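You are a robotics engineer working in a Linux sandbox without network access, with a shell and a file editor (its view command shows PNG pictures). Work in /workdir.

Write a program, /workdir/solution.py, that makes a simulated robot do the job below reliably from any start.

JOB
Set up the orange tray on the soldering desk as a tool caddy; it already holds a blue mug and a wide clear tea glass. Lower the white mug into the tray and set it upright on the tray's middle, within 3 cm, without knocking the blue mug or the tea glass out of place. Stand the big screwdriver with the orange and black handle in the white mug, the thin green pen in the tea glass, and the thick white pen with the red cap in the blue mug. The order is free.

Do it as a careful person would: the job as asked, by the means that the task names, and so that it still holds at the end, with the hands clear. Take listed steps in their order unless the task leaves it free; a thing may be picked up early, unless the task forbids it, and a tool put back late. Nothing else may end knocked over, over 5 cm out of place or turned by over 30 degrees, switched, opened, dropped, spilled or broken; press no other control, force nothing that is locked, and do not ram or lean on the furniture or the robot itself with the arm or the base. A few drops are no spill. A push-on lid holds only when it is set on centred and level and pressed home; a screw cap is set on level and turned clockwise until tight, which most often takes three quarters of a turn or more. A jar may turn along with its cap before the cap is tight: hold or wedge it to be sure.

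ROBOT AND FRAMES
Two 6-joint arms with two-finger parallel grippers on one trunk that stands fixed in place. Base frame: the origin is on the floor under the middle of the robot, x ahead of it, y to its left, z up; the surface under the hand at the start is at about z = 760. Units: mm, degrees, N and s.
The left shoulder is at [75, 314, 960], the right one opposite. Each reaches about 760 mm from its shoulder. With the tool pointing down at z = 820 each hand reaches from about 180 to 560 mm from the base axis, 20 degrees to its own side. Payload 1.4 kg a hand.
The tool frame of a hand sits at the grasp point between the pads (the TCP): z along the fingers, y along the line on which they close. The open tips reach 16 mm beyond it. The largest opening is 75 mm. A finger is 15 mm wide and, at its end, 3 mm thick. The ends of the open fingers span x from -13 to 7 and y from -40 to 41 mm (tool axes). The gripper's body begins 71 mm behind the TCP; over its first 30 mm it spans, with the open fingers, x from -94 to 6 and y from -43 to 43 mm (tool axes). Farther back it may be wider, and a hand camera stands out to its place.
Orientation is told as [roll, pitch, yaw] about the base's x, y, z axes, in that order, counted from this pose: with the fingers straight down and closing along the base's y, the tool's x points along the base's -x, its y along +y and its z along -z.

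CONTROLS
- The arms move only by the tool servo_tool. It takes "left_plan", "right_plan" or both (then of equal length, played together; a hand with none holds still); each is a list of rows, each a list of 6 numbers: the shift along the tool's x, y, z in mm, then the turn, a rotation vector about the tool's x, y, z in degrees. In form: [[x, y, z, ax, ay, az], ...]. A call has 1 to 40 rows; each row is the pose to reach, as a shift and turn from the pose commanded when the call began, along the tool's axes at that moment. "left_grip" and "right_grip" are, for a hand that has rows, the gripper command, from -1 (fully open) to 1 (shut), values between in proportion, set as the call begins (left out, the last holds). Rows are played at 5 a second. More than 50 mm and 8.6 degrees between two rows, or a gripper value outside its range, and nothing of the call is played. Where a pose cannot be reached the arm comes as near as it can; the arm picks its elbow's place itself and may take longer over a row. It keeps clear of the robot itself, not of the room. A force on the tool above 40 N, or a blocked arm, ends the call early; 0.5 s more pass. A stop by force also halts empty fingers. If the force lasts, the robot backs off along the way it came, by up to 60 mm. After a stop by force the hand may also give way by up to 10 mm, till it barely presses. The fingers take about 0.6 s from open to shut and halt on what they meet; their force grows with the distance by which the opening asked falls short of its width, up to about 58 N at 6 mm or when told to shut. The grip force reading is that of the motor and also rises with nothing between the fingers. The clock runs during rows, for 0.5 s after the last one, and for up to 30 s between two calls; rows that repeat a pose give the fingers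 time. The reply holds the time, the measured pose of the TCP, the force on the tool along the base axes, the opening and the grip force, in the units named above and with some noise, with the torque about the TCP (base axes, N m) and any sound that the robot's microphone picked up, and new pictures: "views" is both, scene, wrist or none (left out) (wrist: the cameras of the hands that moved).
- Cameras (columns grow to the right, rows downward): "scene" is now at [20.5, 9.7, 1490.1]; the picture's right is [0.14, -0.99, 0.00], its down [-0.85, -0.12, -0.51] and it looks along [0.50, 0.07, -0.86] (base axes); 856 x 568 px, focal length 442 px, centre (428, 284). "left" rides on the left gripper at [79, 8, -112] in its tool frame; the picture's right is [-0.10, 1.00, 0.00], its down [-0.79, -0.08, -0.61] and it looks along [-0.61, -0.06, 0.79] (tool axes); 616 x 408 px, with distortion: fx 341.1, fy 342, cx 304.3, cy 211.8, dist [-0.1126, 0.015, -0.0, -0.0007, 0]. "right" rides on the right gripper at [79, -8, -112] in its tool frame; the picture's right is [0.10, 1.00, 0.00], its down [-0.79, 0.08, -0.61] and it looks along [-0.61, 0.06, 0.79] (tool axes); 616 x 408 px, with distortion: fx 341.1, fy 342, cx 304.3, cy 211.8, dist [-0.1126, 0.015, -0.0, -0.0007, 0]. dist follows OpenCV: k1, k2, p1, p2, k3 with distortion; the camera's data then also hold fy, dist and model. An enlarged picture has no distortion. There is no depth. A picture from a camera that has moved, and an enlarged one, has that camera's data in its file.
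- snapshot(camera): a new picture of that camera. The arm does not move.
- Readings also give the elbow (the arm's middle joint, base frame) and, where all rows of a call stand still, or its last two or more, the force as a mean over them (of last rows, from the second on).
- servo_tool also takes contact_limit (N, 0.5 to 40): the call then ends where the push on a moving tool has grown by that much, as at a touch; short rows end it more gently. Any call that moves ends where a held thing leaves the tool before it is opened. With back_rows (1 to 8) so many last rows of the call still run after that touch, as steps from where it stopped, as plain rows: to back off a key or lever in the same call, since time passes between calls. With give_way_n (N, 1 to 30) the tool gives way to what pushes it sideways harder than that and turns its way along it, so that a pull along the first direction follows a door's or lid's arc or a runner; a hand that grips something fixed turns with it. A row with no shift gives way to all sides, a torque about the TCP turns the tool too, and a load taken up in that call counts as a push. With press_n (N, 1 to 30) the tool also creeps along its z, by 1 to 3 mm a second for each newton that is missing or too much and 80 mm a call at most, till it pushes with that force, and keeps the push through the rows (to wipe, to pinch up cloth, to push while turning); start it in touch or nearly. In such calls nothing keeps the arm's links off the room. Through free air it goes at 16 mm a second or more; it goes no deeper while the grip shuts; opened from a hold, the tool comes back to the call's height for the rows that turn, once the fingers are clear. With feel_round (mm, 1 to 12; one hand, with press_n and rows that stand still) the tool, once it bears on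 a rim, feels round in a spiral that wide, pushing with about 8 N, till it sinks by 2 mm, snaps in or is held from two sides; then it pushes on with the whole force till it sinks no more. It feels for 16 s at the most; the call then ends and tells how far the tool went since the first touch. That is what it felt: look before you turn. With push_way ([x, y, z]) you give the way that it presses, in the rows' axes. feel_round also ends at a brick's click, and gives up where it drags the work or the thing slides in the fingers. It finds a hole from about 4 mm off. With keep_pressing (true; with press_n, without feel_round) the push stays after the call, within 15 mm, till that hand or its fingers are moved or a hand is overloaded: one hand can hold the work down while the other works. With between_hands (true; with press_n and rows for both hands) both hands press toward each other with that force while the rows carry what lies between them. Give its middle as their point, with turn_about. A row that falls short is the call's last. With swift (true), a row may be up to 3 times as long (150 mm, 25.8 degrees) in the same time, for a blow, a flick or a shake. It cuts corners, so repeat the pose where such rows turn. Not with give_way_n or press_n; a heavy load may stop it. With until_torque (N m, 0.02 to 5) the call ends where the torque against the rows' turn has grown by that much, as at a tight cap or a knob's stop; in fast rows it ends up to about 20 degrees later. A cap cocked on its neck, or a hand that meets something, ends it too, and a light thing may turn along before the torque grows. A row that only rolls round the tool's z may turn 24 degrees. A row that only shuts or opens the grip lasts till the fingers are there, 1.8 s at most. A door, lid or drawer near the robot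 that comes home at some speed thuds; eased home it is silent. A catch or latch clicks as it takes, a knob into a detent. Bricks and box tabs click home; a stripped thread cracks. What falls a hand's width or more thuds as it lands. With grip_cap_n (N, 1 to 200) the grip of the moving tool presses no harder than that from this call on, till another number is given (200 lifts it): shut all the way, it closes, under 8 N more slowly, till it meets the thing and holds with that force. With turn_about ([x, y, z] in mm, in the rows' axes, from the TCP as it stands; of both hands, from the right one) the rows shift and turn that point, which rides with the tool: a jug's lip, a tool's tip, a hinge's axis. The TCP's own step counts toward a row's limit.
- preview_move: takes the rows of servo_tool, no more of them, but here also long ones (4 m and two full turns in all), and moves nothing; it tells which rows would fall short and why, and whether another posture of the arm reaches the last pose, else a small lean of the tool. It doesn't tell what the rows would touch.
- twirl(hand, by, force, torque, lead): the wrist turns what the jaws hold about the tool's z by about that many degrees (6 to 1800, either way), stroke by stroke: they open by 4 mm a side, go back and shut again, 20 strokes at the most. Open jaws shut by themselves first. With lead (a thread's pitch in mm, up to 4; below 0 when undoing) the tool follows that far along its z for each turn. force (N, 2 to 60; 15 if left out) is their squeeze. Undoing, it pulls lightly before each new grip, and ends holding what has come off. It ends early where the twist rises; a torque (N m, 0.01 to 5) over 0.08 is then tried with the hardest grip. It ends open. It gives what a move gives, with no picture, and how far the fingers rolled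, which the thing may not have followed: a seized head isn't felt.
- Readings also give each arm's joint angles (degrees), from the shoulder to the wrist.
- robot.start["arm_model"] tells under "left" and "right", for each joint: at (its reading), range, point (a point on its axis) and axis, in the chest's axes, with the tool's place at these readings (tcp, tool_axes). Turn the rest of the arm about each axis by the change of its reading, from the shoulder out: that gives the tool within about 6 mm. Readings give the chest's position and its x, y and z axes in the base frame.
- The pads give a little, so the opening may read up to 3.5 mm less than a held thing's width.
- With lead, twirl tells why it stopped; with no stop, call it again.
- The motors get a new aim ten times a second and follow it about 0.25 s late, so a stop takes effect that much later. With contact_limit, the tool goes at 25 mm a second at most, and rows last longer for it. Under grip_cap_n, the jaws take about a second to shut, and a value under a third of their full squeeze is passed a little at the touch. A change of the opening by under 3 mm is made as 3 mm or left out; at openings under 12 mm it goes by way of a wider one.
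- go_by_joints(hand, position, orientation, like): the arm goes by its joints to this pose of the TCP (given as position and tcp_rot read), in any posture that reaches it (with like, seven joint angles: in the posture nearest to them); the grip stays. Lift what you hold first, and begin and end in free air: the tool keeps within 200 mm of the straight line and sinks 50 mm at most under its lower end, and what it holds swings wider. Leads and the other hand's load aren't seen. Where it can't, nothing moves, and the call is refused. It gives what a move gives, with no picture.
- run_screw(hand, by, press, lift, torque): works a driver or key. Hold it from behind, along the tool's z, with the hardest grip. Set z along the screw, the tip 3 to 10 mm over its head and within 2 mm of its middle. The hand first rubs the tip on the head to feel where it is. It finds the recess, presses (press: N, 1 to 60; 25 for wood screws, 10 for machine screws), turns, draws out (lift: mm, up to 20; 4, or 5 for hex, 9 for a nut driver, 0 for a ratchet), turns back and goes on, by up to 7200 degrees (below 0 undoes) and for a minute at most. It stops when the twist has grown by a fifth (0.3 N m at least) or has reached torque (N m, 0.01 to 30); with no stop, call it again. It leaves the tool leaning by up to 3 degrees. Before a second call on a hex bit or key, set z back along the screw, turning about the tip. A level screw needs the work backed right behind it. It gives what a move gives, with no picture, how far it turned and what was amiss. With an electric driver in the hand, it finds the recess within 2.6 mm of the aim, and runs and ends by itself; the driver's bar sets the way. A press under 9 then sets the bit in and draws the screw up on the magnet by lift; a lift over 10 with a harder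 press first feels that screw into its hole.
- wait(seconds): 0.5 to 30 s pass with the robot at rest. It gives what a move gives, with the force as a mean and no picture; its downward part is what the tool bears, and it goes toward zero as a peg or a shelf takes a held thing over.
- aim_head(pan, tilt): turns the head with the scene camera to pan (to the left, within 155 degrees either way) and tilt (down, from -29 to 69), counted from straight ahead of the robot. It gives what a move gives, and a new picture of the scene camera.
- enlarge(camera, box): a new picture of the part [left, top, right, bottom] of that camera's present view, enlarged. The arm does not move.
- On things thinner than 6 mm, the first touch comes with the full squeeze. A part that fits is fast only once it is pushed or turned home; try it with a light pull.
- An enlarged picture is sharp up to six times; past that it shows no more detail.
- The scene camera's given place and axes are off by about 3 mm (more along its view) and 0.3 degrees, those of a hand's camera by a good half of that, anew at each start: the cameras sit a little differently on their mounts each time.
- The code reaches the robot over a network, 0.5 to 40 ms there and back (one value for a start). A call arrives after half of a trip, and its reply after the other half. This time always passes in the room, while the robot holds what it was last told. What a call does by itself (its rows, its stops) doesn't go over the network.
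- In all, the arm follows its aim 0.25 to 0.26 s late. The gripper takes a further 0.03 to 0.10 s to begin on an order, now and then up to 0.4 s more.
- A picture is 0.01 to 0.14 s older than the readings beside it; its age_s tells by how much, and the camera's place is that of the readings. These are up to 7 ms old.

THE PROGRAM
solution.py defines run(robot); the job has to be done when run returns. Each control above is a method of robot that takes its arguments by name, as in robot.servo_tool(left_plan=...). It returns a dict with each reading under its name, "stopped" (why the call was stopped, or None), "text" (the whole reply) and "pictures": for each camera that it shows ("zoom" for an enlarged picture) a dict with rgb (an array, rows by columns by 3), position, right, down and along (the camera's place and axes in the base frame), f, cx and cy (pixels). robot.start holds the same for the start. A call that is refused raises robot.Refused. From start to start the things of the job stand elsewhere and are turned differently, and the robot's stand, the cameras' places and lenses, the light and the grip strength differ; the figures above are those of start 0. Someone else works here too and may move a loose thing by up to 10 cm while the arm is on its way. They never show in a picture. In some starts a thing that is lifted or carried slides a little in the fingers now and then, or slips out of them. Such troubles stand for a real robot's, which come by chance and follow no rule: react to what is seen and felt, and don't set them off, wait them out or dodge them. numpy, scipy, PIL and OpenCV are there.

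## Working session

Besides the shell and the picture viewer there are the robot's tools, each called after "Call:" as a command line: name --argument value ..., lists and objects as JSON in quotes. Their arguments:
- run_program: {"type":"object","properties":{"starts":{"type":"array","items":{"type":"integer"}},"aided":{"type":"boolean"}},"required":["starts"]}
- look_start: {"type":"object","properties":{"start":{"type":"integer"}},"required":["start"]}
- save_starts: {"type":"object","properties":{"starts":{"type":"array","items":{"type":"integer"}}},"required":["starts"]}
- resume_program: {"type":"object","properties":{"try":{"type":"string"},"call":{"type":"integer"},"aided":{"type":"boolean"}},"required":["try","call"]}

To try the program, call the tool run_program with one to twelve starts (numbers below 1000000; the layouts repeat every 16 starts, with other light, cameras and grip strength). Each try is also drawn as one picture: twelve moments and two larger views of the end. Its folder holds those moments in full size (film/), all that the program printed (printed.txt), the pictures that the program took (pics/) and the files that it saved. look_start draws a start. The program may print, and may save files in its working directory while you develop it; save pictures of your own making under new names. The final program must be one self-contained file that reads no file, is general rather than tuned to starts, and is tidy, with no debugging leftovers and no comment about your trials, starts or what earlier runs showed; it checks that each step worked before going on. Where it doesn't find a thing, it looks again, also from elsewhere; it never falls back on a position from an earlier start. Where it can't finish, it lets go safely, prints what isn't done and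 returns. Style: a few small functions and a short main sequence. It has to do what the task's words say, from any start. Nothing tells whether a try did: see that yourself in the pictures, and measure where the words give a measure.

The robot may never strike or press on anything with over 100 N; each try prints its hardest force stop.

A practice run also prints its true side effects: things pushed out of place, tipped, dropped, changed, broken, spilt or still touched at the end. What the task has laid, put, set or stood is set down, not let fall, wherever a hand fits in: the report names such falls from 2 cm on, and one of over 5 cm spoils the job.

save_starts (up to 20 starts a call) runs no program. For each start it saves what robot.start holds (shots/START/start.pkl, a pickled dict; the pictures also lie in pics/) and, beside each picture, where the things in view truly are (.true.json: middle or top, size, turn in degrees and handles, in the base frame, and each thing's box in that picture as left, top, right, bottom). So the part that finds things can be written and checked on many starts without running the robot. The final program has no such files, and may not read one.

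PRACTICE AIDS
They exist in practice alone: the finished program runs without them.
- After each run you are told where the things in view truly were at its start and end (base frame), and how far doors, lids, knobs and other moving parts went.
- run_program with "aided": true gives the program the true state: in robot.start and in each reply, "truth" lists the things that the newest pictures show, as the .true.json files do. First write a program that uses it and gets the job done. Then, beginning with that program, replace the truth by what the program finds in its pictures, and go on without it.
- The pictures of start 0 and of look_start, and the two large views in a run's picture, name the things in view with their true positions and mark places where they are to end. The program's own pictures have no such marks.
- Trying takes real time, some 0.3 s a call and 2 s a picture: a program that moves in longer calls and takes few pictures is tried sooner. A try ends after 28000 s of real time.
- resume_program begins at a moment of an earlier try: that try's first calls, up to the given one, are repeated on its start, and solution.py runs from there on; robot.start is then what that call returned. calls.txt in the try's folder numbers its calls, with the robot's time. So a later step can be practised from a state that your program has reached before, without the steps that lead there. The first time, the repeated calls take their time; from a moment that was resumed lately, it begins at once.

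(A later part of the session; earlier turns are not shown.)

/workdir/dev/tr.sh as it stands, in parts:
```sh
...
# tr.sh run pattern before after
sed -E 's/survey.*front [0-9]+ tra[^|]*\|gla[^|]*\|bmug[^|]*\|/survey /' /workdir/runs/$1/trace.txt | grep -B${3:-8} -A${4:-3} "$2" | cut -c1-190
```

Call:
run_program --starts '[3,4,7,8,9,13]' --aided true

```text
start 3: the program ran to its end; ended at 584 s after 261 calls; force stops 0; side effects: pen was dropped, not set down; elec screwdriver was dropped, not set down; picture: runs/025_start3/film.png
truly, at the start (base frame, mm): mug middle [551.0, 350.0, 807.0], turned 0.0 degrees; dispatch tray top [545.0, 51.0, 763.0], turned -90.0 degrees; pen middle [414.0, -179.0, 765.0], turned 87.0 degrees; tea glass middle [554.0, -48.0, 809.0], turned -90.0 degrees; cross screwdriver middle [598.0, -226.0, 775.0], turned 81.0 degrees; flux pen middle [474.0, -195.0, 767.0], turned -112.0 degrees; mug middle [563.0, 148.0, 810.0], turned 0.0 degrees; cracked ballast board middle [500.0, -500.0, 772.0], turned -90.0 degrees; rechargeable cell middle [680.0, -440.0, 785.0], turned -90.0 degrees; desk spares drawer middle [538.0, -550.0, 659.0], slid to 0.0 (shut 0.0, open 312.0); new lamp module middle [500.0, -650.0, 790.0], turned -90.0 degrees; dispatch tray middle [545.0, 51.0, 790.0], turned -90.0 degrees; white projector lens shutter middle [792.0, -396.0, 815.0], slid to 0.0 (shut 0.0, open 66.0); brass wool pot middle [695.0, 400.0, 769.0], turned -90.0 degrees; soldering iron power switch middle [700.0, 710.0, 788.0], turned to -7.0 degrees (shut -7.0, open 7.0); iron cord switch middle [700.0, 710.0, 772.0], turned -90.0 degrees
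truly, at the end (base frame, mm): mug middle [554.0, 40.0, 810.0], turned -32.0 degrees; pen middle [551.0, -34.0, 832.0], turned 82.0 degrees; tea glass middle [554.0, -48.0, 809.0], turned -90.0 degrees; cross screwdriver middle [550.0, 80.0, 864.0], turned -96.0 degrees; flux pen middle [554.0, 153.0, 834.0], turned 16.0 degrees; mug middle [563.0, 148.0, 810.0], turned 0.0 degrees; new lamp module middle [500.0, -650.0, 790.0], turned -90.0 degrees; cracked ballast board middle [500.0, -500.0, 772.0], turned -90.0 degrees
truly, parts that move: desk spares drawer slides from 0 (shut) to 312 (open) mm: 0 at the start, 0 to 0 on the way, 0 at the end; white projector lens shutter slides from 0 (shut) to 66 (open) mm: 0 at the start, 0 to 0 on the way, 0 at the end; soldering iron power switch turns from -7 (shut) to 7 (open) degrees: -7 at the start, -7 to -7 on the way, -7 at the end; air conditioner remote battery lid turns from 0 (shut) to 105 (open) degrees: -0 at the start, -0 to -0 on the way, -0 at the end; solder spool reel turns from 0 (shut) to 360 (open) degrees: 0 at the start, 0 to 0 on the way, 0 at the end; air conditioner remote down button slides from 0 (shut) to 3 (open) mm: -0 at the start, -0 to -0 on the way, -0 at the end; shutter key fob down button slides from 0 (shut) to 3 (open) mm: -0 at the start, -0 to -0 on the way, -0 at the end; shutter key fob stop button slides from 0 (shut) to 3 (open) mm: -0 at the start, -0 to -0 on the way, -0 at the end
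SOUND thud
Setback: test drop
SOUND thud
Setback: test drop
SOUND thud
Setback: test drop
Setback: test drop
SOUND thud
Setback: test drop
Setback: test drop
Not in place: nothing

start 4: the program ran to its end; ended at 618 s after 284 calls; force stops 0; side effects: none; picture: runs/025_start4/film.png
truly, at the start (base frame, mm): mug middle [521.0, 444.0, 807.0], turned 0.0 degrees; dispatch tray top [495.0, 51.0, 763.0], turned -90.0 degrees; pen middle [459.0, -187.0, 765.0], turned -89.0 degrees; tea glass middle [504.0, -48.0, 809.0], turned -90.0 degrees; cross screwdriver middle [591.0, -295.0, 775.0], turned 71.0 degrees; flux pen middle [454.0, -320.0, 767.0], turned -13.0 degrees; mug middle [513.0, 148.0, 810.0], turned 0.0 degrees; cracked ballast board middle [450.0, -500.0, 772.0], turned -90.0 degrees; desk spares drawer middle [488.0, -550.0, 659.0], slid to 0.0 (shut 0.0, open 312.0); white projector lens shutter middle [742.0, -396.0, 815.0], slid to 0.0 (shut 0.0, open 66.0); brass wool pot middle [645.0, 400.0, 769.0], turned -90.0 degrees; dispatch tray middle [495.0, 51.0, 790.0], turned -90.0 degrees; soldering iron power switch middle [650.0, 710.0, 788.0], turned to -7.0 degrees (shut -7.0, open 7.0); iron cord switch middle [650.0, 710.0, 772.0], turned -90.0 degrees; white projector focus dial middle [800.0, -390.0, 868.0], turned to 0.0 degrees (shut 0.0, open 120.0); multimeter range dial middle [705.0, -570.0, 806.0], turned to 0.0 degrees (shut 0.0, open 120.0)
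truly, at the end (base frame, mm): mug middle [504.0, 43.0, 810.0], turned -31.0 degrees; dispatch tray top [495.0, 51.0, 763.0], turned -90.0 degrees; pen middle [511.0, -37.0, 832.0], turned 64.0 degrees; tea glass middle [504.0, -48.0, 809.0], turned -90.0 degrees; cross screwdriver middle [648.0, -131.0, 773.0], turned 163.0 degrees; flux pen middle [506.0, 164.0, 833.0], turned 64.0 degrees; mug middle [513.0, 148.0, 810.0], turned 0.0 degrees; new lamp module middle [450.0, -650.0, 790.0], turned -90.0 degrees; cracked ballast board middle [450.0, -500.0, 772.0], turned -90.0 degrees; desk spares drawer middle [488.0, -550.0, 659.0], slid to 0.0 (shut 0.0, open 312.0)
truly, parts that move: desk spares drawer slides from 0 (shut) to 312 (open) mm: 0 at the start, 0 to 0 on the way, 0 at the end; white projector lens shutter slides from 0 (shut) to 66 (open) mm: 0 at the start, 0 to 0 on the way, 0 at the end; soldering iron power switch turns from -7 (shut) to 7 (open) degrees: -7 at the start, -7 to -7 on the way, -7 at the end; white projector focus dial turns from 0 (shut) to 120 (open) degrees: 0 at the start, 0 to 0 on the way, 0 at the end; multimeter range dial turns from 0 (shut) to 120 (open) degrees: 0 at the start, 0 to 0 on the way, 0 at the end; white projector lamp cover turns from 0 (shut) to 105 (open) degrees: -0 at the start, -0 to -0 on the way, -0 at the end; air conditioner remote battery lid turns from 0 (shut) to 105 (open) degrees: -0 at the start, -0 to -0 on the way, -0 at the end; solder spool reel turns from 0 (shut) to 360 (open) degrees: 0 at the start, 0 to 0 on the way, 0 at the end
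SOUND thud
Setback: test drop
Setback: test drop
SOUND thud
Setback: test drop
Setback: test drop
Setback: stopped in row 4 (right hand): the held thing left the tool; the commanded pose is now the measured one
Setback: test drop
Setback: no grip on the screwdriver can be reached
Setback: no grip on the screwdriver can be reached
Setback: no grip on the screwdriver can be reached
Setback: no grip on the screwdriver can be reached
Setback: no grip on the screwdriver can be reached
Setback: no grip on the screwdriver can be reached
Setback: no grip on the screwdriver can be reached
Setback: no grip on the screwdriver can be reached
Not in place: screwdriver

start 7: the program ran to its end; ended at 638 s after 280 calls; force stops 0; side effects: none; picture: runs/025_start7/film.png
truly, at the start (base frame, mm): mug middle [532.0, 292.0, 807.0], turned 0.0 degrees; dispatch tray top [495.0, 51.0, 763.0], turned -90.0 degrees; pen middle [504.0, -177.0, 765.0], turned -88.0 degrees; tea glass middle [504.0, -48.0, 809.0], turned -90.0 degrees; cross screwdriver middle [588.0, -230.0, 775.0], turned 108.0 degrees; flux pen middle [450.0, -259.0, 767.0], turned -91.0 degrees; mug middle [513.0, 148.0, 810.0], turned 0.0 degrees; cracked ballast board middle [450.0, -500.0, 772.0], turned -90.0 degrees; solder spool reel middle [645.0, 275.0, 800.0], turned to 0.0 degrees (shut 0.0, open 360.0); solder spool middle [645.0, 285.0, 790.0], turned -90.0 degrees; dispatch tray middle [495.0, 51.0, 790.0], turned -90.0 degrees; brass wool pot middle [645.0, 400.0, 769.0], turned -90.0 degrees; desk spares drawer middle [488.0, -550.0, 659.0], slid to 0.0 (shut 0.0, open 312.0); white projector lens shutter middle [742.0, -396.0, 815.0], slid to 0.0 (shut 0.0, open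 66.0); air conditioner remote battery lid middle [666.0, 50.0, 793.0], turned to -0.0 degrees (shut 0.0, open 105.0); pry stick middle [744.0, 196.0, 763.0], turned -75.0 degrees
truly, at the end (base frame, mm): mug middle [499.0, 40.0, 810.0], turned -33.0 degrees; pen middle [502.0, -37.0, 832.0], turned -86.0 degrees; tea glass middle [504.0, -48.0, 809.0], turned -90.0 degrees; cross screwdriver middle [503.0, 44.0, 859.0], turned -177.0 degrees; flux pen middle [509.0, 163.0, 833.0], turned -129.0 degrees; mug middle [513.0, 148.0, 810.0], turned 0.0 degrees; new lamp module middle [450.0, -650.0, 790.0], turned -90.0 degrees; cracked ballast board middle [450.0, -500.0, 772.0], turned -90.0 degrees; desk spares drawer middle [488.0, -550.0, 659.0], slid to 0.0 (shut 0.0, open 312.0)
truly, parts that move: solder spool reel turns from 0 (shut) to 360 (open) degrees: 0 at the start, 0 to 0 on the way, 0 at the end; desk spares drawer slides from 0 (shut) to 312 (open) mm: 0 at the start, 0 to 0 on the way, 0 at the end; white projector lens shutter slides from 0 (shut) to 66 (open) mm: 0 at the start, 0 to 0 on the way, 0 at the end; air conditioner remote battery lid turns from 0 (shut) to 105 (open) degrees: -0 at the start, -0 to -0 on the way, -0 at the end; white projector focus dial turns from 0 (shut) to 120 (open) degrees: 0 at the start, 0 to 0 on the way, 0 at the end; multimeter range dial turns from 0 (shut) to 120 (open) degrees: 0 at the start, 0 to 0 on the way, 0 at the end; white projector lamp cover turns from 0 (shut) to 105 (open) degrees: -0 at the start, -0 to -0 on the way, -0 at the end; air conditioner remote down button slides from 0 (shut) to 3 (open) mm: -0 at the start, -0 to -0 on the way, -0 at the end
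Setback: test drop
SOUND thud
Setback: test drop
Setback: the white pen is no longer where it was
Setback: test drop
Setback: test drop
Setback: test drop
SOUND thud
Setback: test drop
Not in place: nothing

start 8: the program ran to its end; ended at 778 s after 328 calls; force stops 0; side effects: none; picture: runs/025_start8/film.png
truly, at the start (base frame, mm): mug middle [489.0, 471.0, 807.0], turned 0.0 degrees; dispatch tray top [445.0, 101.0, 763.0], turned -90.0 degrees; pen middle [417.0, -220.0, 765.0], turned -99.0 degrees; tea glass middle [454.0, 2.0, 809.0], turned -90.0 degrees; cross screwdriver middle [538.0, -188.0, 775.0], turned 60.0 degrees; flux pen middle [350.0, -197.0, 767.0], turned -109.0 degrees; mug middle [463.0, 198.0, 810.0], turned 0.0 degrees; cracked ballast board middle [400.0, -450.0, 772.0], turned -90.0 degrees; solder spool reel middle [595.0, 325.0, 800.0], turned to 0.0 degrees (shut 0.0, open 360.0); dispatch tray middle [445.0, 101.0, 790.0], turned -90.0 degrees; solder spool middle [595.0, 335.0, 790.0], turned -90.0 degrees; brass wool pot middle [595.0, 450.0, 769.0], turned -90.0 degrees; desk spares drawer middle [438.0, -500.0, 659.0], slid to 0.0 (shut 0.0, open 312.0); white projector lens shutter middle [692.0, -346.0, 815.0], slid to 0.0 (shut 0.0, open 66.0); air conditioner remote battery lid middle [616.0, 100.0, 793.0], turned to -0.0 degrees (shut 0.0, open 105.0); new lamp module middle [400.0, -600.0, 790.0], turned -90.0 degrees
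truly, at the end (base frame, mm): mug middle [447.0, 89.0, 810.0], turned -45.0 degrees; dispatch tray top [445.0, 103.0, 763.0], turned -90.0 degrees; pen middle [451.0, 17.0, 832.0], turned 82.0 degrees; tea glass middle [454.0, 4.0, 809.0], turned -90.0 degrees; cross screwdriver middle [569.0, -12.0, 813.0], turned 132.0 degrees; flux pen middle [453.0, 209.0, 834.0], turned -135.0 degrees; mug middle [463.0, 200.0, 810.0], turned 0.0 degrees; new lamp module middle [400.0, -600.0, 790.0], turned -90.0 degrees; cracked ballast board middle [400.0, -450.0, 772.0], turned -90.0 degrees; desk spares drawer middle [438.0, -500.0, 659.0], slid to 0.0 (shut 0.0, open 312.0); flat rechargeable cell middle [590.0, -430.0, 785.0], turned -90.0 degrees; brass wool pot middle [595.0, 450.0, 769.0], turned -90.0 degrees
truly, parts that move: solder spool reel turns from 0 (shut) to 360 (open) degrees: 0 at the start, 0 to 0 on the way, 0 at the end; desk spares drawer slides from 0 (shut) to 312 (open) mm: 0 at the start, 0 to 0 on the way, 0 at the end; white projector lens shutter slides from 0 (shut) to 66 (open) mm: 0 at the start, 0 to 0 on the way, 0 at the end; air conditioner remote battery lid turns from 0 (shut) to 105 (open) degrees: -0 at the start, -0 to -0 on the way, -0 at the end; multimeter range dial turns from 0 (shut) to 120 (open) degrees: 0 at the start, 0 to 0 on the way, 0 at the end; white projector focus dial turns from 0 (shut) to 120 (open) degrees: 0 at the start, 0 to 0 on the way, 0 at the end; white projector lamp cover turns from 0 (shut) to 105 (open) degrees: -0 at the start, -0 to -0 on the way, -0 at the end; air conditioner remote down button slides from 0 (shut) to 3 (open) mm: -0 at the start, -0 to -0 on the way, -0 at the end
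Setback: test drop
Setback: test drop
Setback: stopped in row 8 (right hand): the held thing left the tool; the commanded pose is now the measured one
SOUND thud
Setback: test drop
SOUND thud
Setback: test drop
SOUND thud
Setback: test drop
Setback: the screwdriver is no longer where it was
Setback: the screwdriver is no longer where it was
Setback: stopped in row 9 (right hand): the held thing left the tool; the commanded pose is now the measured one
Setback: the screwdriver is no longer where it was
Setback: the screwdriver is no longer where it was
Setback: no grip on the screwdriver can be reached
Setback: no grip on the screwdriver can be reached
Setback: no grip on the screwdriver can be reached
Setback: no grip on the screwdriver can be reached
Not in place: screwdriver

start 9: the program ran to its end; ended at 973 s after 415 calls; force stops 0; side effects: flux pen on the floor; picture: runs/025_start9/film.png
truly, at the start (base frame, mm): mug middle [506.0, 298.0, 807.0], turned 0.0 degrees; dispatch tray top [495.0, 51.0, 763.0], turned -90.0 degrees; pen middle [434.0, -195.0, 765.0], turned -92.0 degrees; tea glass middle [504.0, -48.0, 809.0], turned -90.0 degrees; cross screwdriver middle [543.0, -293.0, 775.0], turned 95.0 degrees; flux pen middle [390.0, -238.0, 767.0], turned -89.0 degrees; mug middle [513.0, 148.0, 810.0], turned 0.0 degrees; cracked ballast board middle [450.0, -500.0, 772.0], turned -90.0 degrees; desk spares drawer middle [488.0, -550.0, 659.0], slid to 0.0 (shut 0.0, open 312.0); white projector lens shutter middle [742.0, -396.0, 815.0], slid to 0.0 (shut 0.0, open 66.0); brass wool pot middle [645.0, 400.0, 769.0], turned -90.0 degrees; soldering iron power switch middle [650.0, 710.0, 788.0], turned to -7.0 degrees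 (shut -7.0, open 7.0); dispatch tray middle [495.0, 51.0, 790.0], turned -90.0 degrees; iron cord switch middle [650.0, 710.0, 772.0], turned -90.0 degrees; white projector focus dial middle [800.0, -390.0, 868.0], turned to 0.0 degrees (shut 0.0, open 120.0); multimeter range dial middle [705.0, -570.0, 806.0], turned to 0.0 degrees (shut 0.0, open 120.0)
truly, at the end (base frame, mm): mug middle [504.0, 40.0, 810.0], turned -35.0 degrees; pen middle [516.0, -41.0, 832.0], turned 50.0 degrees; tea glass middle [504.0, -48.0, 809.0], turned -90.0 degrees; cross screwdriver middle [523.0, 59.0, 862.0], turned -145.0 degrees; flux pen middle [451.0, -490.0, 7.0], turned -65.0 degrees; mug middle [513.0, 148.0, 810.0], turned 0.0 degrees; new lamp module middle [450.0, -650.0, 790.0], turned -90.0 degrees; cracked ballast board middle [450.0, -500.0, 772.0], turned -90.0 degrees; desk spares drawer middle [488.0, -550.0, 659.0], slid to 0.0 (shut 0.0, open 312.0)
truly, parts that move: desk spares drawer slides from 0 (shut) to 312 (open) mm: 0 at the start, 0 to 0 on the way, 0 at the end; white projector lens shutter slides from 0 (shut) to 66 (open) mm: 0 at the start, 0 to 0 on the way, 0 at the end; soldering iron power switch turns from -7 (shut) to 7 (open) degrees: -7 at the start, -7 to -7 on the way, -7 at the end; white projector focus dial turns from 0 (shut) to 120 (open) degrees: 0 at the start, 0 to 0 on the way, 0 at the end; multimeter range dial turns from 0 (shut) to 120 (open) degrees: 0 at the start, 0 to 0 on the way, 0 at the end; white projector lamp cover turns from 0 (shut) to 105 (open) degrees: -0 at the start, -0 to -0 on the way, -0 at the end; air conditioner remote battery lid turns from 0 (shut) to 105 (open) degrees: -0 at the start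, -0 to -0 on the way, -0 at the end; solder spool reel turns from 0 (shut) to 360 (open) degrees: 0 at the start, 0 to 0 on the way, 0 at the end
SOUND thud, thud
Setback: test drop
Setback: the white pen is nowhere to be seen
Setback: the white pen is nowhere to be seen
SOUND thud
Setback: test drop
Setback: test drop
Setback: test drop
Setback: test drop
Setback: the white pen is nowhere to be seen
Setback: the white pen is nowhere to be seen
Setback: the white pen is nowhere to be seen
Setback: the white pen is nowhere to be seen
Setback: the white pen is nowhere to be seen
Not in place: nothing

start 13: the program ran to its end; ended at 970 s after 429 calls; force stops 0; side effects: none; picture: runs/025_start13/film.png
truly, at the start (base frame, mm): mug middle [467.0, 282.0, 807.0], turned 0.0 degrees; dispatch tray top [445.0, 51.0, 763.0], turned -90.0 degrees; pen middle [441.0, -255.0, 765.0], turned 88.0 degrees; tea glass middle [454.0, -48.0, 809.0], turned -90.0 degrees; cross screwdriver middle [505.0, -220.0, 775.0], turned 84.0 degrees; flux pen middle [340.0, -313.0, 767.0], turned 78.0 degrees; mug middle [463.0, 148.0, 810.0], turned 0.0 degrees; solder spool reel middle [595.0, 275.0, 800.0], turned to 0.0 degrees (shut 0.0, open 360.0); solder spool middle [595.0, 285.0, 790.0], turned -90.0 degrees; cracked ballast board middle [400.0, -500.0, 772.0], turned -90.0 degrees; brass wool pot middle [595.0, 400.0, 769.0], turned -90.0 degrees; dispatch tray middle [445.0, 51.0, 790.0], turned -90.0 degrees; flat rechargeable cell middle [590.0, -480.0, 785.0], turned -90.0 degrees; white projector lens shutter middle [692.0, -396.0, 815.0], slid to 0.0 (shut 0.0, open 66.0); pry stick middle [694.0, 196.0, 763.0], turned -75.0 degrees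; desk spares drawer middle [438.0, -550.0, 659.0], slid to 0.0 (shut 0.0, open 312.0)
truly, at the end (base frame, mm): mug middle [474.0, 52.0, 810.0], turned -21.0 degrees; dispatch tray top [466.0, 63.0, 763.0], turned -86.0 degrees; pen middle [497.0, -15.0, 832.0], turned -102.0 degrees; tea glass middle [491.0, -25.0, 809.0], turned -82.0 degrees; cross screwdriver middle [493.0, 54.0, 860.0], turned 171.0 degrees; flux pen middle [470.0, 165.0, 834.0], turned 63.0 degrees; mug middle [477.0, 162.0, 810.0], turned 4.0 degrees; new lamp module middle [400.0, -650.0, 790.0], turned -90.0 degrees; cracked ballast board middle [400.0, -500.0, 772.0], turned -90.0 degrees; desk spares drawer middle [438.0, -550.0, 659.0], slid to 0.0 (shut 0.0, open 312.0)
truly, parts that move: solder spool reel turns from 0 (shut) to 360 (open) degrees: 0 at the start, 0 to 0 on the way, 0 at the end; white projector lens shutter slides from 0 (shut) to 66 (open) mm: 0 at the start, 0 to 0 on the way, 0 at the end; desk spares drawer slides from 0 (shut) to 312 (open) mm: 0 at the start, 0 to 0 on the way, 0 at the end; white projector focus dial turns from 0 (shut) to 120 (open) degrees: 0 at the start, 0 to 0 on the way, 0 at the end; multimeter range dial turns from 0 (shut) to 120 (open) degrees: 0 at the start, 0 to 0 on the way, 0 at the end; white projector lamp cover turns from 0 (shut) to 105 (open) degrees: -0 at the start, -0 to -0 on the way, -0 at the end; air conditioner remote battery lid turns from 0 (shut) to 105 (open) degrees: -0 at the start, -0 to -0 on the way, -0 at the end; air conditioner remote down button slides from 0 (shut) to 3 (open) mm: -0 at the start, -0 to -0 on the way, -0 at the end
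Setback: test drop
Setback: test drop
Setback: test drop
Setback: test drop
Setback: the arm fell short
Setback: the arm fell short
SOUND thud
Setback: test drop
Setback: test drop
Setback: no grip on the screwdriver can be reached
Setback: the fingers do not reach the desk beside the green pen
Setback: the fingers do not reach the desk beside the green pen
Setback: row 1 steps farther than a row can; nothing moved
Setback: row 1 steps farther than a row can; nothing moved
Setback: row 1 steps farther than a row can; nothing moved
Setback: row 1 steps farther than a row can; nothing moved
Setback: no grip on the screwdriver can be reached
Not in place: nothing
```

```bash
cd /workdir; for s in 3 4 7 8 9 13; do echo "== $s"; grep -E 'DROP|LANDED' runs/025_start$s/trace.txt | sed -E 's/^\[([0-9]+) t[0-9]+\]/\1/; s/ +/ /g' | paste - - | sed -E 's/\t[0-9]+ LANDED [a-z ]+/ -> /' | cut -c1-190; done; echo; sed -n '/^\[1[0-9][0-9] /,$p' runs/025_start13/trace.txt | grep -v -E ' sight .* shift|shut|hold' | sed -E 's/front [0-9]+ //; s/\|bmug[^|]*//; s/\|wmug[^|]*//; s/\|wpen[^|]*//' | cut -c1-210 | head -70
```

```text
== 3
54 DROP white pen from [ 511. -166. 875.] origin [ 476. -195. 768.] -> [520.0, -182.0, 767.0] tray [547. 50.] seen [ 522. -182. 768.]
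75 DROP white pen from [ 554. -151. 910.] origin [ 522. -182. 768.] -> [555.0, -164.0, 767.0] tray [547. 50.] seen [ 557. -165. 768.]
126 DROP green pen from [ 466. -158. 984.] origin [ 414. -182. 765.] -> [531.0, -226.0, 764.0] tray [547. 50.] seen [ 534. -229. 765.]
146 DROP green pen from [ 551. -199. 849.] origin [ 534. -229. 765.] -> [516.0, -212.0, 765.0] tray [547. 50.] seen [ 520. -214. 765.]
196 DROP screwdriver from [ 616. -182. 1029.] origin [ 598. -257. 772.] -> [614.0, -171.0, 768.0] tray [547. 51.] seen [ 638. -194. 772.]
216 DROP screwdriver from [ 489. -304. 854.] origin [ 638. -194. 772.] -> [520.0, -261.0, 775.0] tray [547. 50.] seen [ 533. -290. 772.]
== 4
55 DROP white pen from [ 547. -215. 910.] origin [ 454. -329. 768.] -> [559.0, -155.0, 767.0] tray [495. 45.] seen [ 559. -163. 768.]
104 DROP white pen from [ 481. -252. 863.] origin [ 442. -287. 768.] -> [437.0, -293.0, 767.0] tray [495. 45.] seen [ 437. -299. 768.]
125 DROP green pen from [ 493. -174. 949.] origin [ 462. -195. 765.] -> [492.0, -168.0, 765.0] tray [495. 45.] seen [ 494. -173. 765.]
145 DROP green pen from [ 505. -147. 942.] origin [ 493. -173. 765.] -> [485.0, -160.0, 766.0] tray [495. 45.] seen [ 483. -164. 765.]
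187 DROP screwdriver from [ 601. -216. 940.] origin [ 582. -332. 772.] -> [648.0, -131.0, 773.0] tray [495. 45.] seen [ 681. -146. 772.]
== 7
55 DROP white pen from [ 525. -117. 948.] origin [ 450. -262. 768.] -> [539.0, -254.0, 767.0] tray [495. 49.] seen [ 539. -257. 768.]
75 DROP white pen from [ 562. -153. 939.] origin [ 539. -257. 768.] -> [517.0, -162.0, 767.0] tray [495. 49.] seen [ 518. -165. 768.]
120 DROP green pen from [ 440. -326. 835.] origin [ 500. -177. 765.] -> [420.0, -311.0, 765.0] tray [495. 49.] seen [ 420. -317. 765.]
141 DROP green pen from [ 454. -294. 847.] origin [ 420. -317. 765.] -> [411.0, -236.0, 765.0] tray [495. 49.] seen [ 409. -242. 765.]
190 DROP screwdriver from [ 601. -180. 971.] origin [ 596. -263. 772.] -> [544.0, -197.0, 775.0] tray [495. 49.] seen [ 557. -229. 772.]
210 DROP screwdriver from [ 573. -221. 871.] origin [ 557. -229. 772.] -> [586.0, -163.0, 771.0] tray [495. 49.] seen [ 614. -181. 772.]
== 8
54 DROP white pen from [ 410. -154. 885.] origin [ 353. -198. 768.] -> [468.0, -151.0, 767.0] tray [446. 98.] seen [ 470. -153. 768.]
75 DROP white pen from [ 488. -245. 858.] origin [ 471. -153. 768.] -> [426.0, -267.0, 767.0] tray [446. 98.] seen [ 429. -269. 768.]
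143 DROP green pen from [483. -83. 922.] origin [ 436. -216. 765.] -> [453.0, -106.0, 764.0] tray [446. 98.] seen [ 458. -105. 765.]
163 DROP green pen from [ 465. -59. 1050.] origin [ 457. -105. 765.] -> [482.0, -107.0, 765.0] tray [446. 100.] seen [ 486. -108. 765.]
183 DROP screwdriver from [531. -53. 991.] origin [ 527. -216. 772.] -> [569.0, -12.0, 813.0] tray [446. 100.] seen [630. -29. 772.]
== 9
54 DROP white pen from [ 431. -221. 866.] origin [ 391. -244. 768.] -> [451.0, -490.0, 7.0] tray [497. 46.] seen None
132 DROP green pen from [ 458. -165. 894.] origin [ 435. -201. 765.] -> [457.0, -161.0, 766.0] tray [497. 46.] seen [ 459. -164. 765.]
153 DROP green pen from [ 470. -158. 841.] origin [ 459. -164. 765.] -> [467.0, -165.0, 766.0] tray [497. 46.] seen [ 469. -169. 765.]
204 DROP screwdriver from [ 562. -266. 894.] origin [ 547. -331. 772.] -> [569.0, -213.0, 768.0] tray [497. 46.] seen [ 591. -244. 772.]
226 DROP screwdriver from [ 602. -198. 941.] origin [ 591. -244. 772.] -> [567.0, -157.0, 773.0] tray [497. 46.] seen [ 598. -178. 772.]
== 13
56 DROP white pen from [ 416. -235. 867.] origin [ 353. -317. 768.] -> [396.0, -218.0, 767.0] tray [456. 52.] seen [ 411. -222. 768.]
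77 DROP white pen from [ 458. -176. 899.] origin [ 411. -222. 768.] -> [431.0, -188.0, 767.0] tray [456. 53.] seen [ 447. -191. 768.]
127 DROP green pen from [ 472. -236. 849.] origin [ 463. -263. 765.] -> [429.0, -234.0, 765.0] tray [456. 49.] seen [ 444. -240. 765.]
148 DROP green pen from [ 453. -178. 901.] origin [ 443. -240. 765.] -> [446.0, -103.0, 766.0] tray [456. 53.] seen [ 463. -105. 765.]
181 DROP screwdriver from [ 537. -229. 893.] origin [ 518. -255. 772.] -> [644.0, -188.0, 768.0] tray [456. 51.] seen [ 677. -220. 772.]
202 DROP screwdriver from [ 666. -216. 863.] origin [ 676. -220. 772.] -> [675.0, -153.0, 768.0] tray [456. 53.] seen None

[105 t221] lower -> 0 off [0.3 0.1] rot [ 0.3 -0.1 -0.8] z 825 [796, 778, 778] F [1.0, 5.6, 5.8]
[105 t221] LET GO joints [ 20.  39. 102.  40.  -6. -69.] [ 421. -229.  776.] tilt 6
[113 t237] survey  tra [456,53,775] 0 m0.35|gla [467,-49,809] 0 m0.87|gpen [463,-263,765] -100 m0.89|scr [518,-255,772] -97 m0.63
[113 t237] TAKE green pen right joints [-19.  47.  99.  40.  30.  80.] grip [ 12.  -0. 122.] [-87.   0. -50.]
[121 t258] lower -> -1 off [0.9 0.5] rot [-0.5  0.7  0.3] z 820 [784, 772, 772] F [1.3, 5.2, 5.7]
[127 t268] DROP green pen from [ 472. -236.  849.] origin [ 463. -263.  765.]
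[128 t269] Setback: test drop
[134 t277] survey  tra [456,49,775] 0 m0.33|gla [467,-49,809] 0 m0.86|gpen [444,-240,765] -97 m0.86|scr [518,-255,772] -97 m0.62
[134 t277] LANDED green pen [429.0, -234.0, 765.0] tray [456.  49.] seen [ 444. -240.  765.]
[134 t277] TAKE green pen right joints [-17.  44. 104.  37.  30.  79.] grip [ 12.  -0. 122.] [-87.   0. -50.]
[142 t299] lower -> -2 off [0.3 0.3] rot [0.1 0.9 0.6] z 817 [785, 772, 772] F [2.2, 4.9, 6.8]
[148 t310] DROP green pen from [ 453. -178.  901.] origin [ 443. -240.  765.]
[149 t311] Setback: test drop
[155 t319] survey  tra [456,53,775] 0 m0.35|gla [467,-49,809] 0 m0.86|gpen [463,-105,765] -9 m0.64|scr [518,-255,772] -98 m0.61
[155 t319] LANDED green pen [446.0, -103.0, 766.0] tray [456.  53.] seen [ 463. -105.  765.]
[155 t319] TAKE green pen right joints [22. 78. 27. 82. -0. 31.] grip [13. -1. 91.] [-99.   7. -10.]
[160 t336] settle FAILED 2 [-10.9   2.5  44.9]
[160 t336] Setback: the arm fell short
[161 t339] Setback: the arm fell short
[167 t350] survey  tra [456,49,775] 0 m0.33|gla [467,-49,809] 0 m0.85|gpen [463,-105,765] -9 m0.63|scr [518,-255,772] -98 m0.61
[167 t350] TAKE screwdriver right joints [-8. 52. 81. 47. 15. 89.] grip [  1.  -0. 155.] [-95.   0. -31.]
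[175 t375] lower -> 1 off [-0.2  0.4] rot [-0.5  0.1  0.4] z 822 [782, 774, 774] F [1.6, 4.6, 4.7]
[181 t384] DROP screwdriver from [ 537. -229.  893.] origin [ 518. -255.  772.]
[182 t385] SOUND thud
[182 t385] Setback: test drop
[188 t393] survey  tra [456,51,775] 0 m0.11|gla [467,-49,809] 0 m0.85|gpen [463,-105,765] -9 m0.62|scr [677,-220,772] -64 m0.47
[188 t393] LANDED screwdriver [644.0, -188.0, 768.0] tray [456.  51.] seen [ 677. -220.  772.]
[188 t393] TAKE screwdriver right joints [  12.   86.   14.   61.  -10. -104.] grip [  9.   3. 153.] [-94. -27.  21.]
[196 t421] lower -> 0 off [0.7 0.3] rot [ 0.   0.7 -0.8] z 833 [799, 788, 788] F [0.6, 4.2, 4.7]
[202 t430] DROP screwdriver from [ 666. -216.  863.] origin [ 676. -220.  772.]
[203 t431] Setback: test drop
[209 t442] survey  tra [456,53,775] 0 m0.35|gla [467,-49,809] 0 m0.86|gpen [463,-105,765] -9 m0.63
[209 t442] LANDED screwdriver [675.0, -153.0, 768.0] tray [456.  53.] seen None
[212 t457] search screwdriver [700.8 -51.8 765.4]
[213 t464] Setback: no grip on the screwdriver can be reached
[217 t465] survey  tra [456,53,775] 0 m0.35|gla [467,-49,809] 0 m0.86|gpen [463,-105,765] -9 m0.63
[217 t465] TAKE white pen right joints [-10.  39. 115.  31.  30.  80.] grip [  9.  -0. 117.] [-87.   0. -50.]
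[225 t490] lower -> -1 off [0.3 1. ] rot [0.3 1.3 0.1] z 818 [783, 773, 772] F [0.8, 5.9, 6.7]
[239 t524] lower -> 1 off [3.5 3.7] rot [ 0.6 -2.8 -1.1] z 1014 [961, 909, 894, 894] F [2.0, 1.7, 3.4, 3.0]
[239 t524] LET GO joints [ 45.  43.  83.  -0.  14. -11.] [463. 151. 888.] tilt 56
[247 t539] survey  tra [456,49,775] 0 m0.33|gla [467,-49,809] 0 m0.86|gpen [463,-105,765] -9 m0.63
[247 t539] TAKE green pen right joints [24. 51. 78. 42. -7. 33.] grip [12.  0. 87.] [-98.  -0.  21.]
[253 t558] settle None 3 [-5.6  1.5 11.7]
[255 t562] lower -> 56 off [12.7 11.4] rot [-5.3 -4.8  0.6] z 835 [835] F [6.3]
[255 t562] Setback: the fingers do not reach the desk beside the green pen
[261 t574] survey  tra [478,62,775] 5 m0.40|gla [504,-26,809] 0 m0.82|gpen [463,-104,765] -10 m0.75
[261 t574] TAKE green pen right joints [ 29.  40. 101.  15. -18.  34.] grip [12.  0. 83.] [-87.  -0.  50.]
[269 t600] lower -> 27 off [ 4.3 -1.6] rot [-0.3 -1.7  0.5] z 826 [812, 808] F [3.8, 5.7]
[269 t600] Setback: the fingers do not reach the desk beside the green pen
[275 t613] survey  tra [478,62,775] 4 m0.40|gla [504,-26,809] 0 m0.82|gpen [463,-104,765] -10 m0.75|scr [692,-187,772] -99 m0.42
[275 t613] TAKE green pen right joints [18. 65. 52. 64. 10. 28.] grip [14.  2. 92.] [-98. -14. -10.]
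[283 t639] lower -> -1 off [0.1 0.6] rot [-0.6 -0.7  0.6] z 824 [791, 778, 778] F [2.1, 3.7, 4.0]
[296 t662] lower -> -2 off [1.3 0.1] rot [ 0.3  0.4 -0.3] z 824 [794, 778, 778] F [2.1, 3.3, 5.6]
[296 t662] LET GO joints [  3.  50.  81.  57.  -1. -62.] [ 450. -324.  777.] tilt 9
[304 t676] survey  tra [478,62,775] 4 m0.40|gla [504,-26,809] 0 m0.82|gpen [441,-338,765] 64 m0.86
[307 t692] search screwdriver [701.4 -52.7 765.4]
[308 t700] TAKE screwdriver right joints [  3.  85.  14.  64.   6. 100.] grip [  9.   3. 157.] [-94. -27. -21.]
[316 t720] lower -> -1 off [-0.4  0.8] rot [ 0.8  1.2 -0.2] z 828 [794, 784, 783] F [0.1, 3.9, 4.5]
[318 t723] Setback: row 1 steps farther than a row can; nothing moved
[318 t723] Setback: row 1 steps farther than a row can; nothing moved
[318 t723] Setback: row 1 steps farther than a row can; nothing moved
[318 t723] Setback: row 1 steps farther than a row can; nothing moved
[322 t724] survey  tra [478,62,775] 4 m0.40|gla [504,-26,809] 0 m0.82|gpen [441,-338,765] 64 m0.69
[325 t740] search screwdriver [706.3 -52.6 765.4]
[329 t757] lower -> 3 off [1.2 0.7] rot [-1.1  0.8 -0.7] z 853 [798, 787, 787] F [0.7, 3.6, 5.8]
[329 t757] LET GO joints [  3.  85.  14.  63.   7. 100.] [ 679. -205.  785.] tilt 20
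[333 t771] Setback: no grip on the screwdriver can be reached
[337 t772] survey  tra [478,62,775] 4 m0.40|gla [504,-26,809] 0 m0.83|gpen [441,-338,765] 64 m0.87|scr [695,-187,772] -99 m0.56
[337 t772] TAKE screwdriver right joints [-1. 87. 14. 61. 19. 98.] grip [ 10.   3. 159.] [-88. -25. -41.]
[345 t797] lower -> -1 off [-2.4  0.8] rot [1.2 0.7 1.3] z 826 [796, 783, 782] F [1.3, 3.7, 4.6]
```

```bash
cd /workdir; wc -l dev/p*.py; cat dev/build.sh
```

```text
  209 dev/p1_arm.py
  315 dev/p2_see.py
  133 dev/p3_plan.py
  301 dev/p4_job.py
  958 total
#!/bin/bash
# build.sh [dev [extra.py]]
cd /workdir/dev; cat p1_arm.py p2_see.py p3_plan.py p4_job.py > ../solution.py
[ "$1" = dev ] && cat spy.py $2 >> ../solution.py
python -c "exec(open('/workdir/solution.py').read())" && wc -l ../solution.py; rm -f trace.txt ../trace.txt
```

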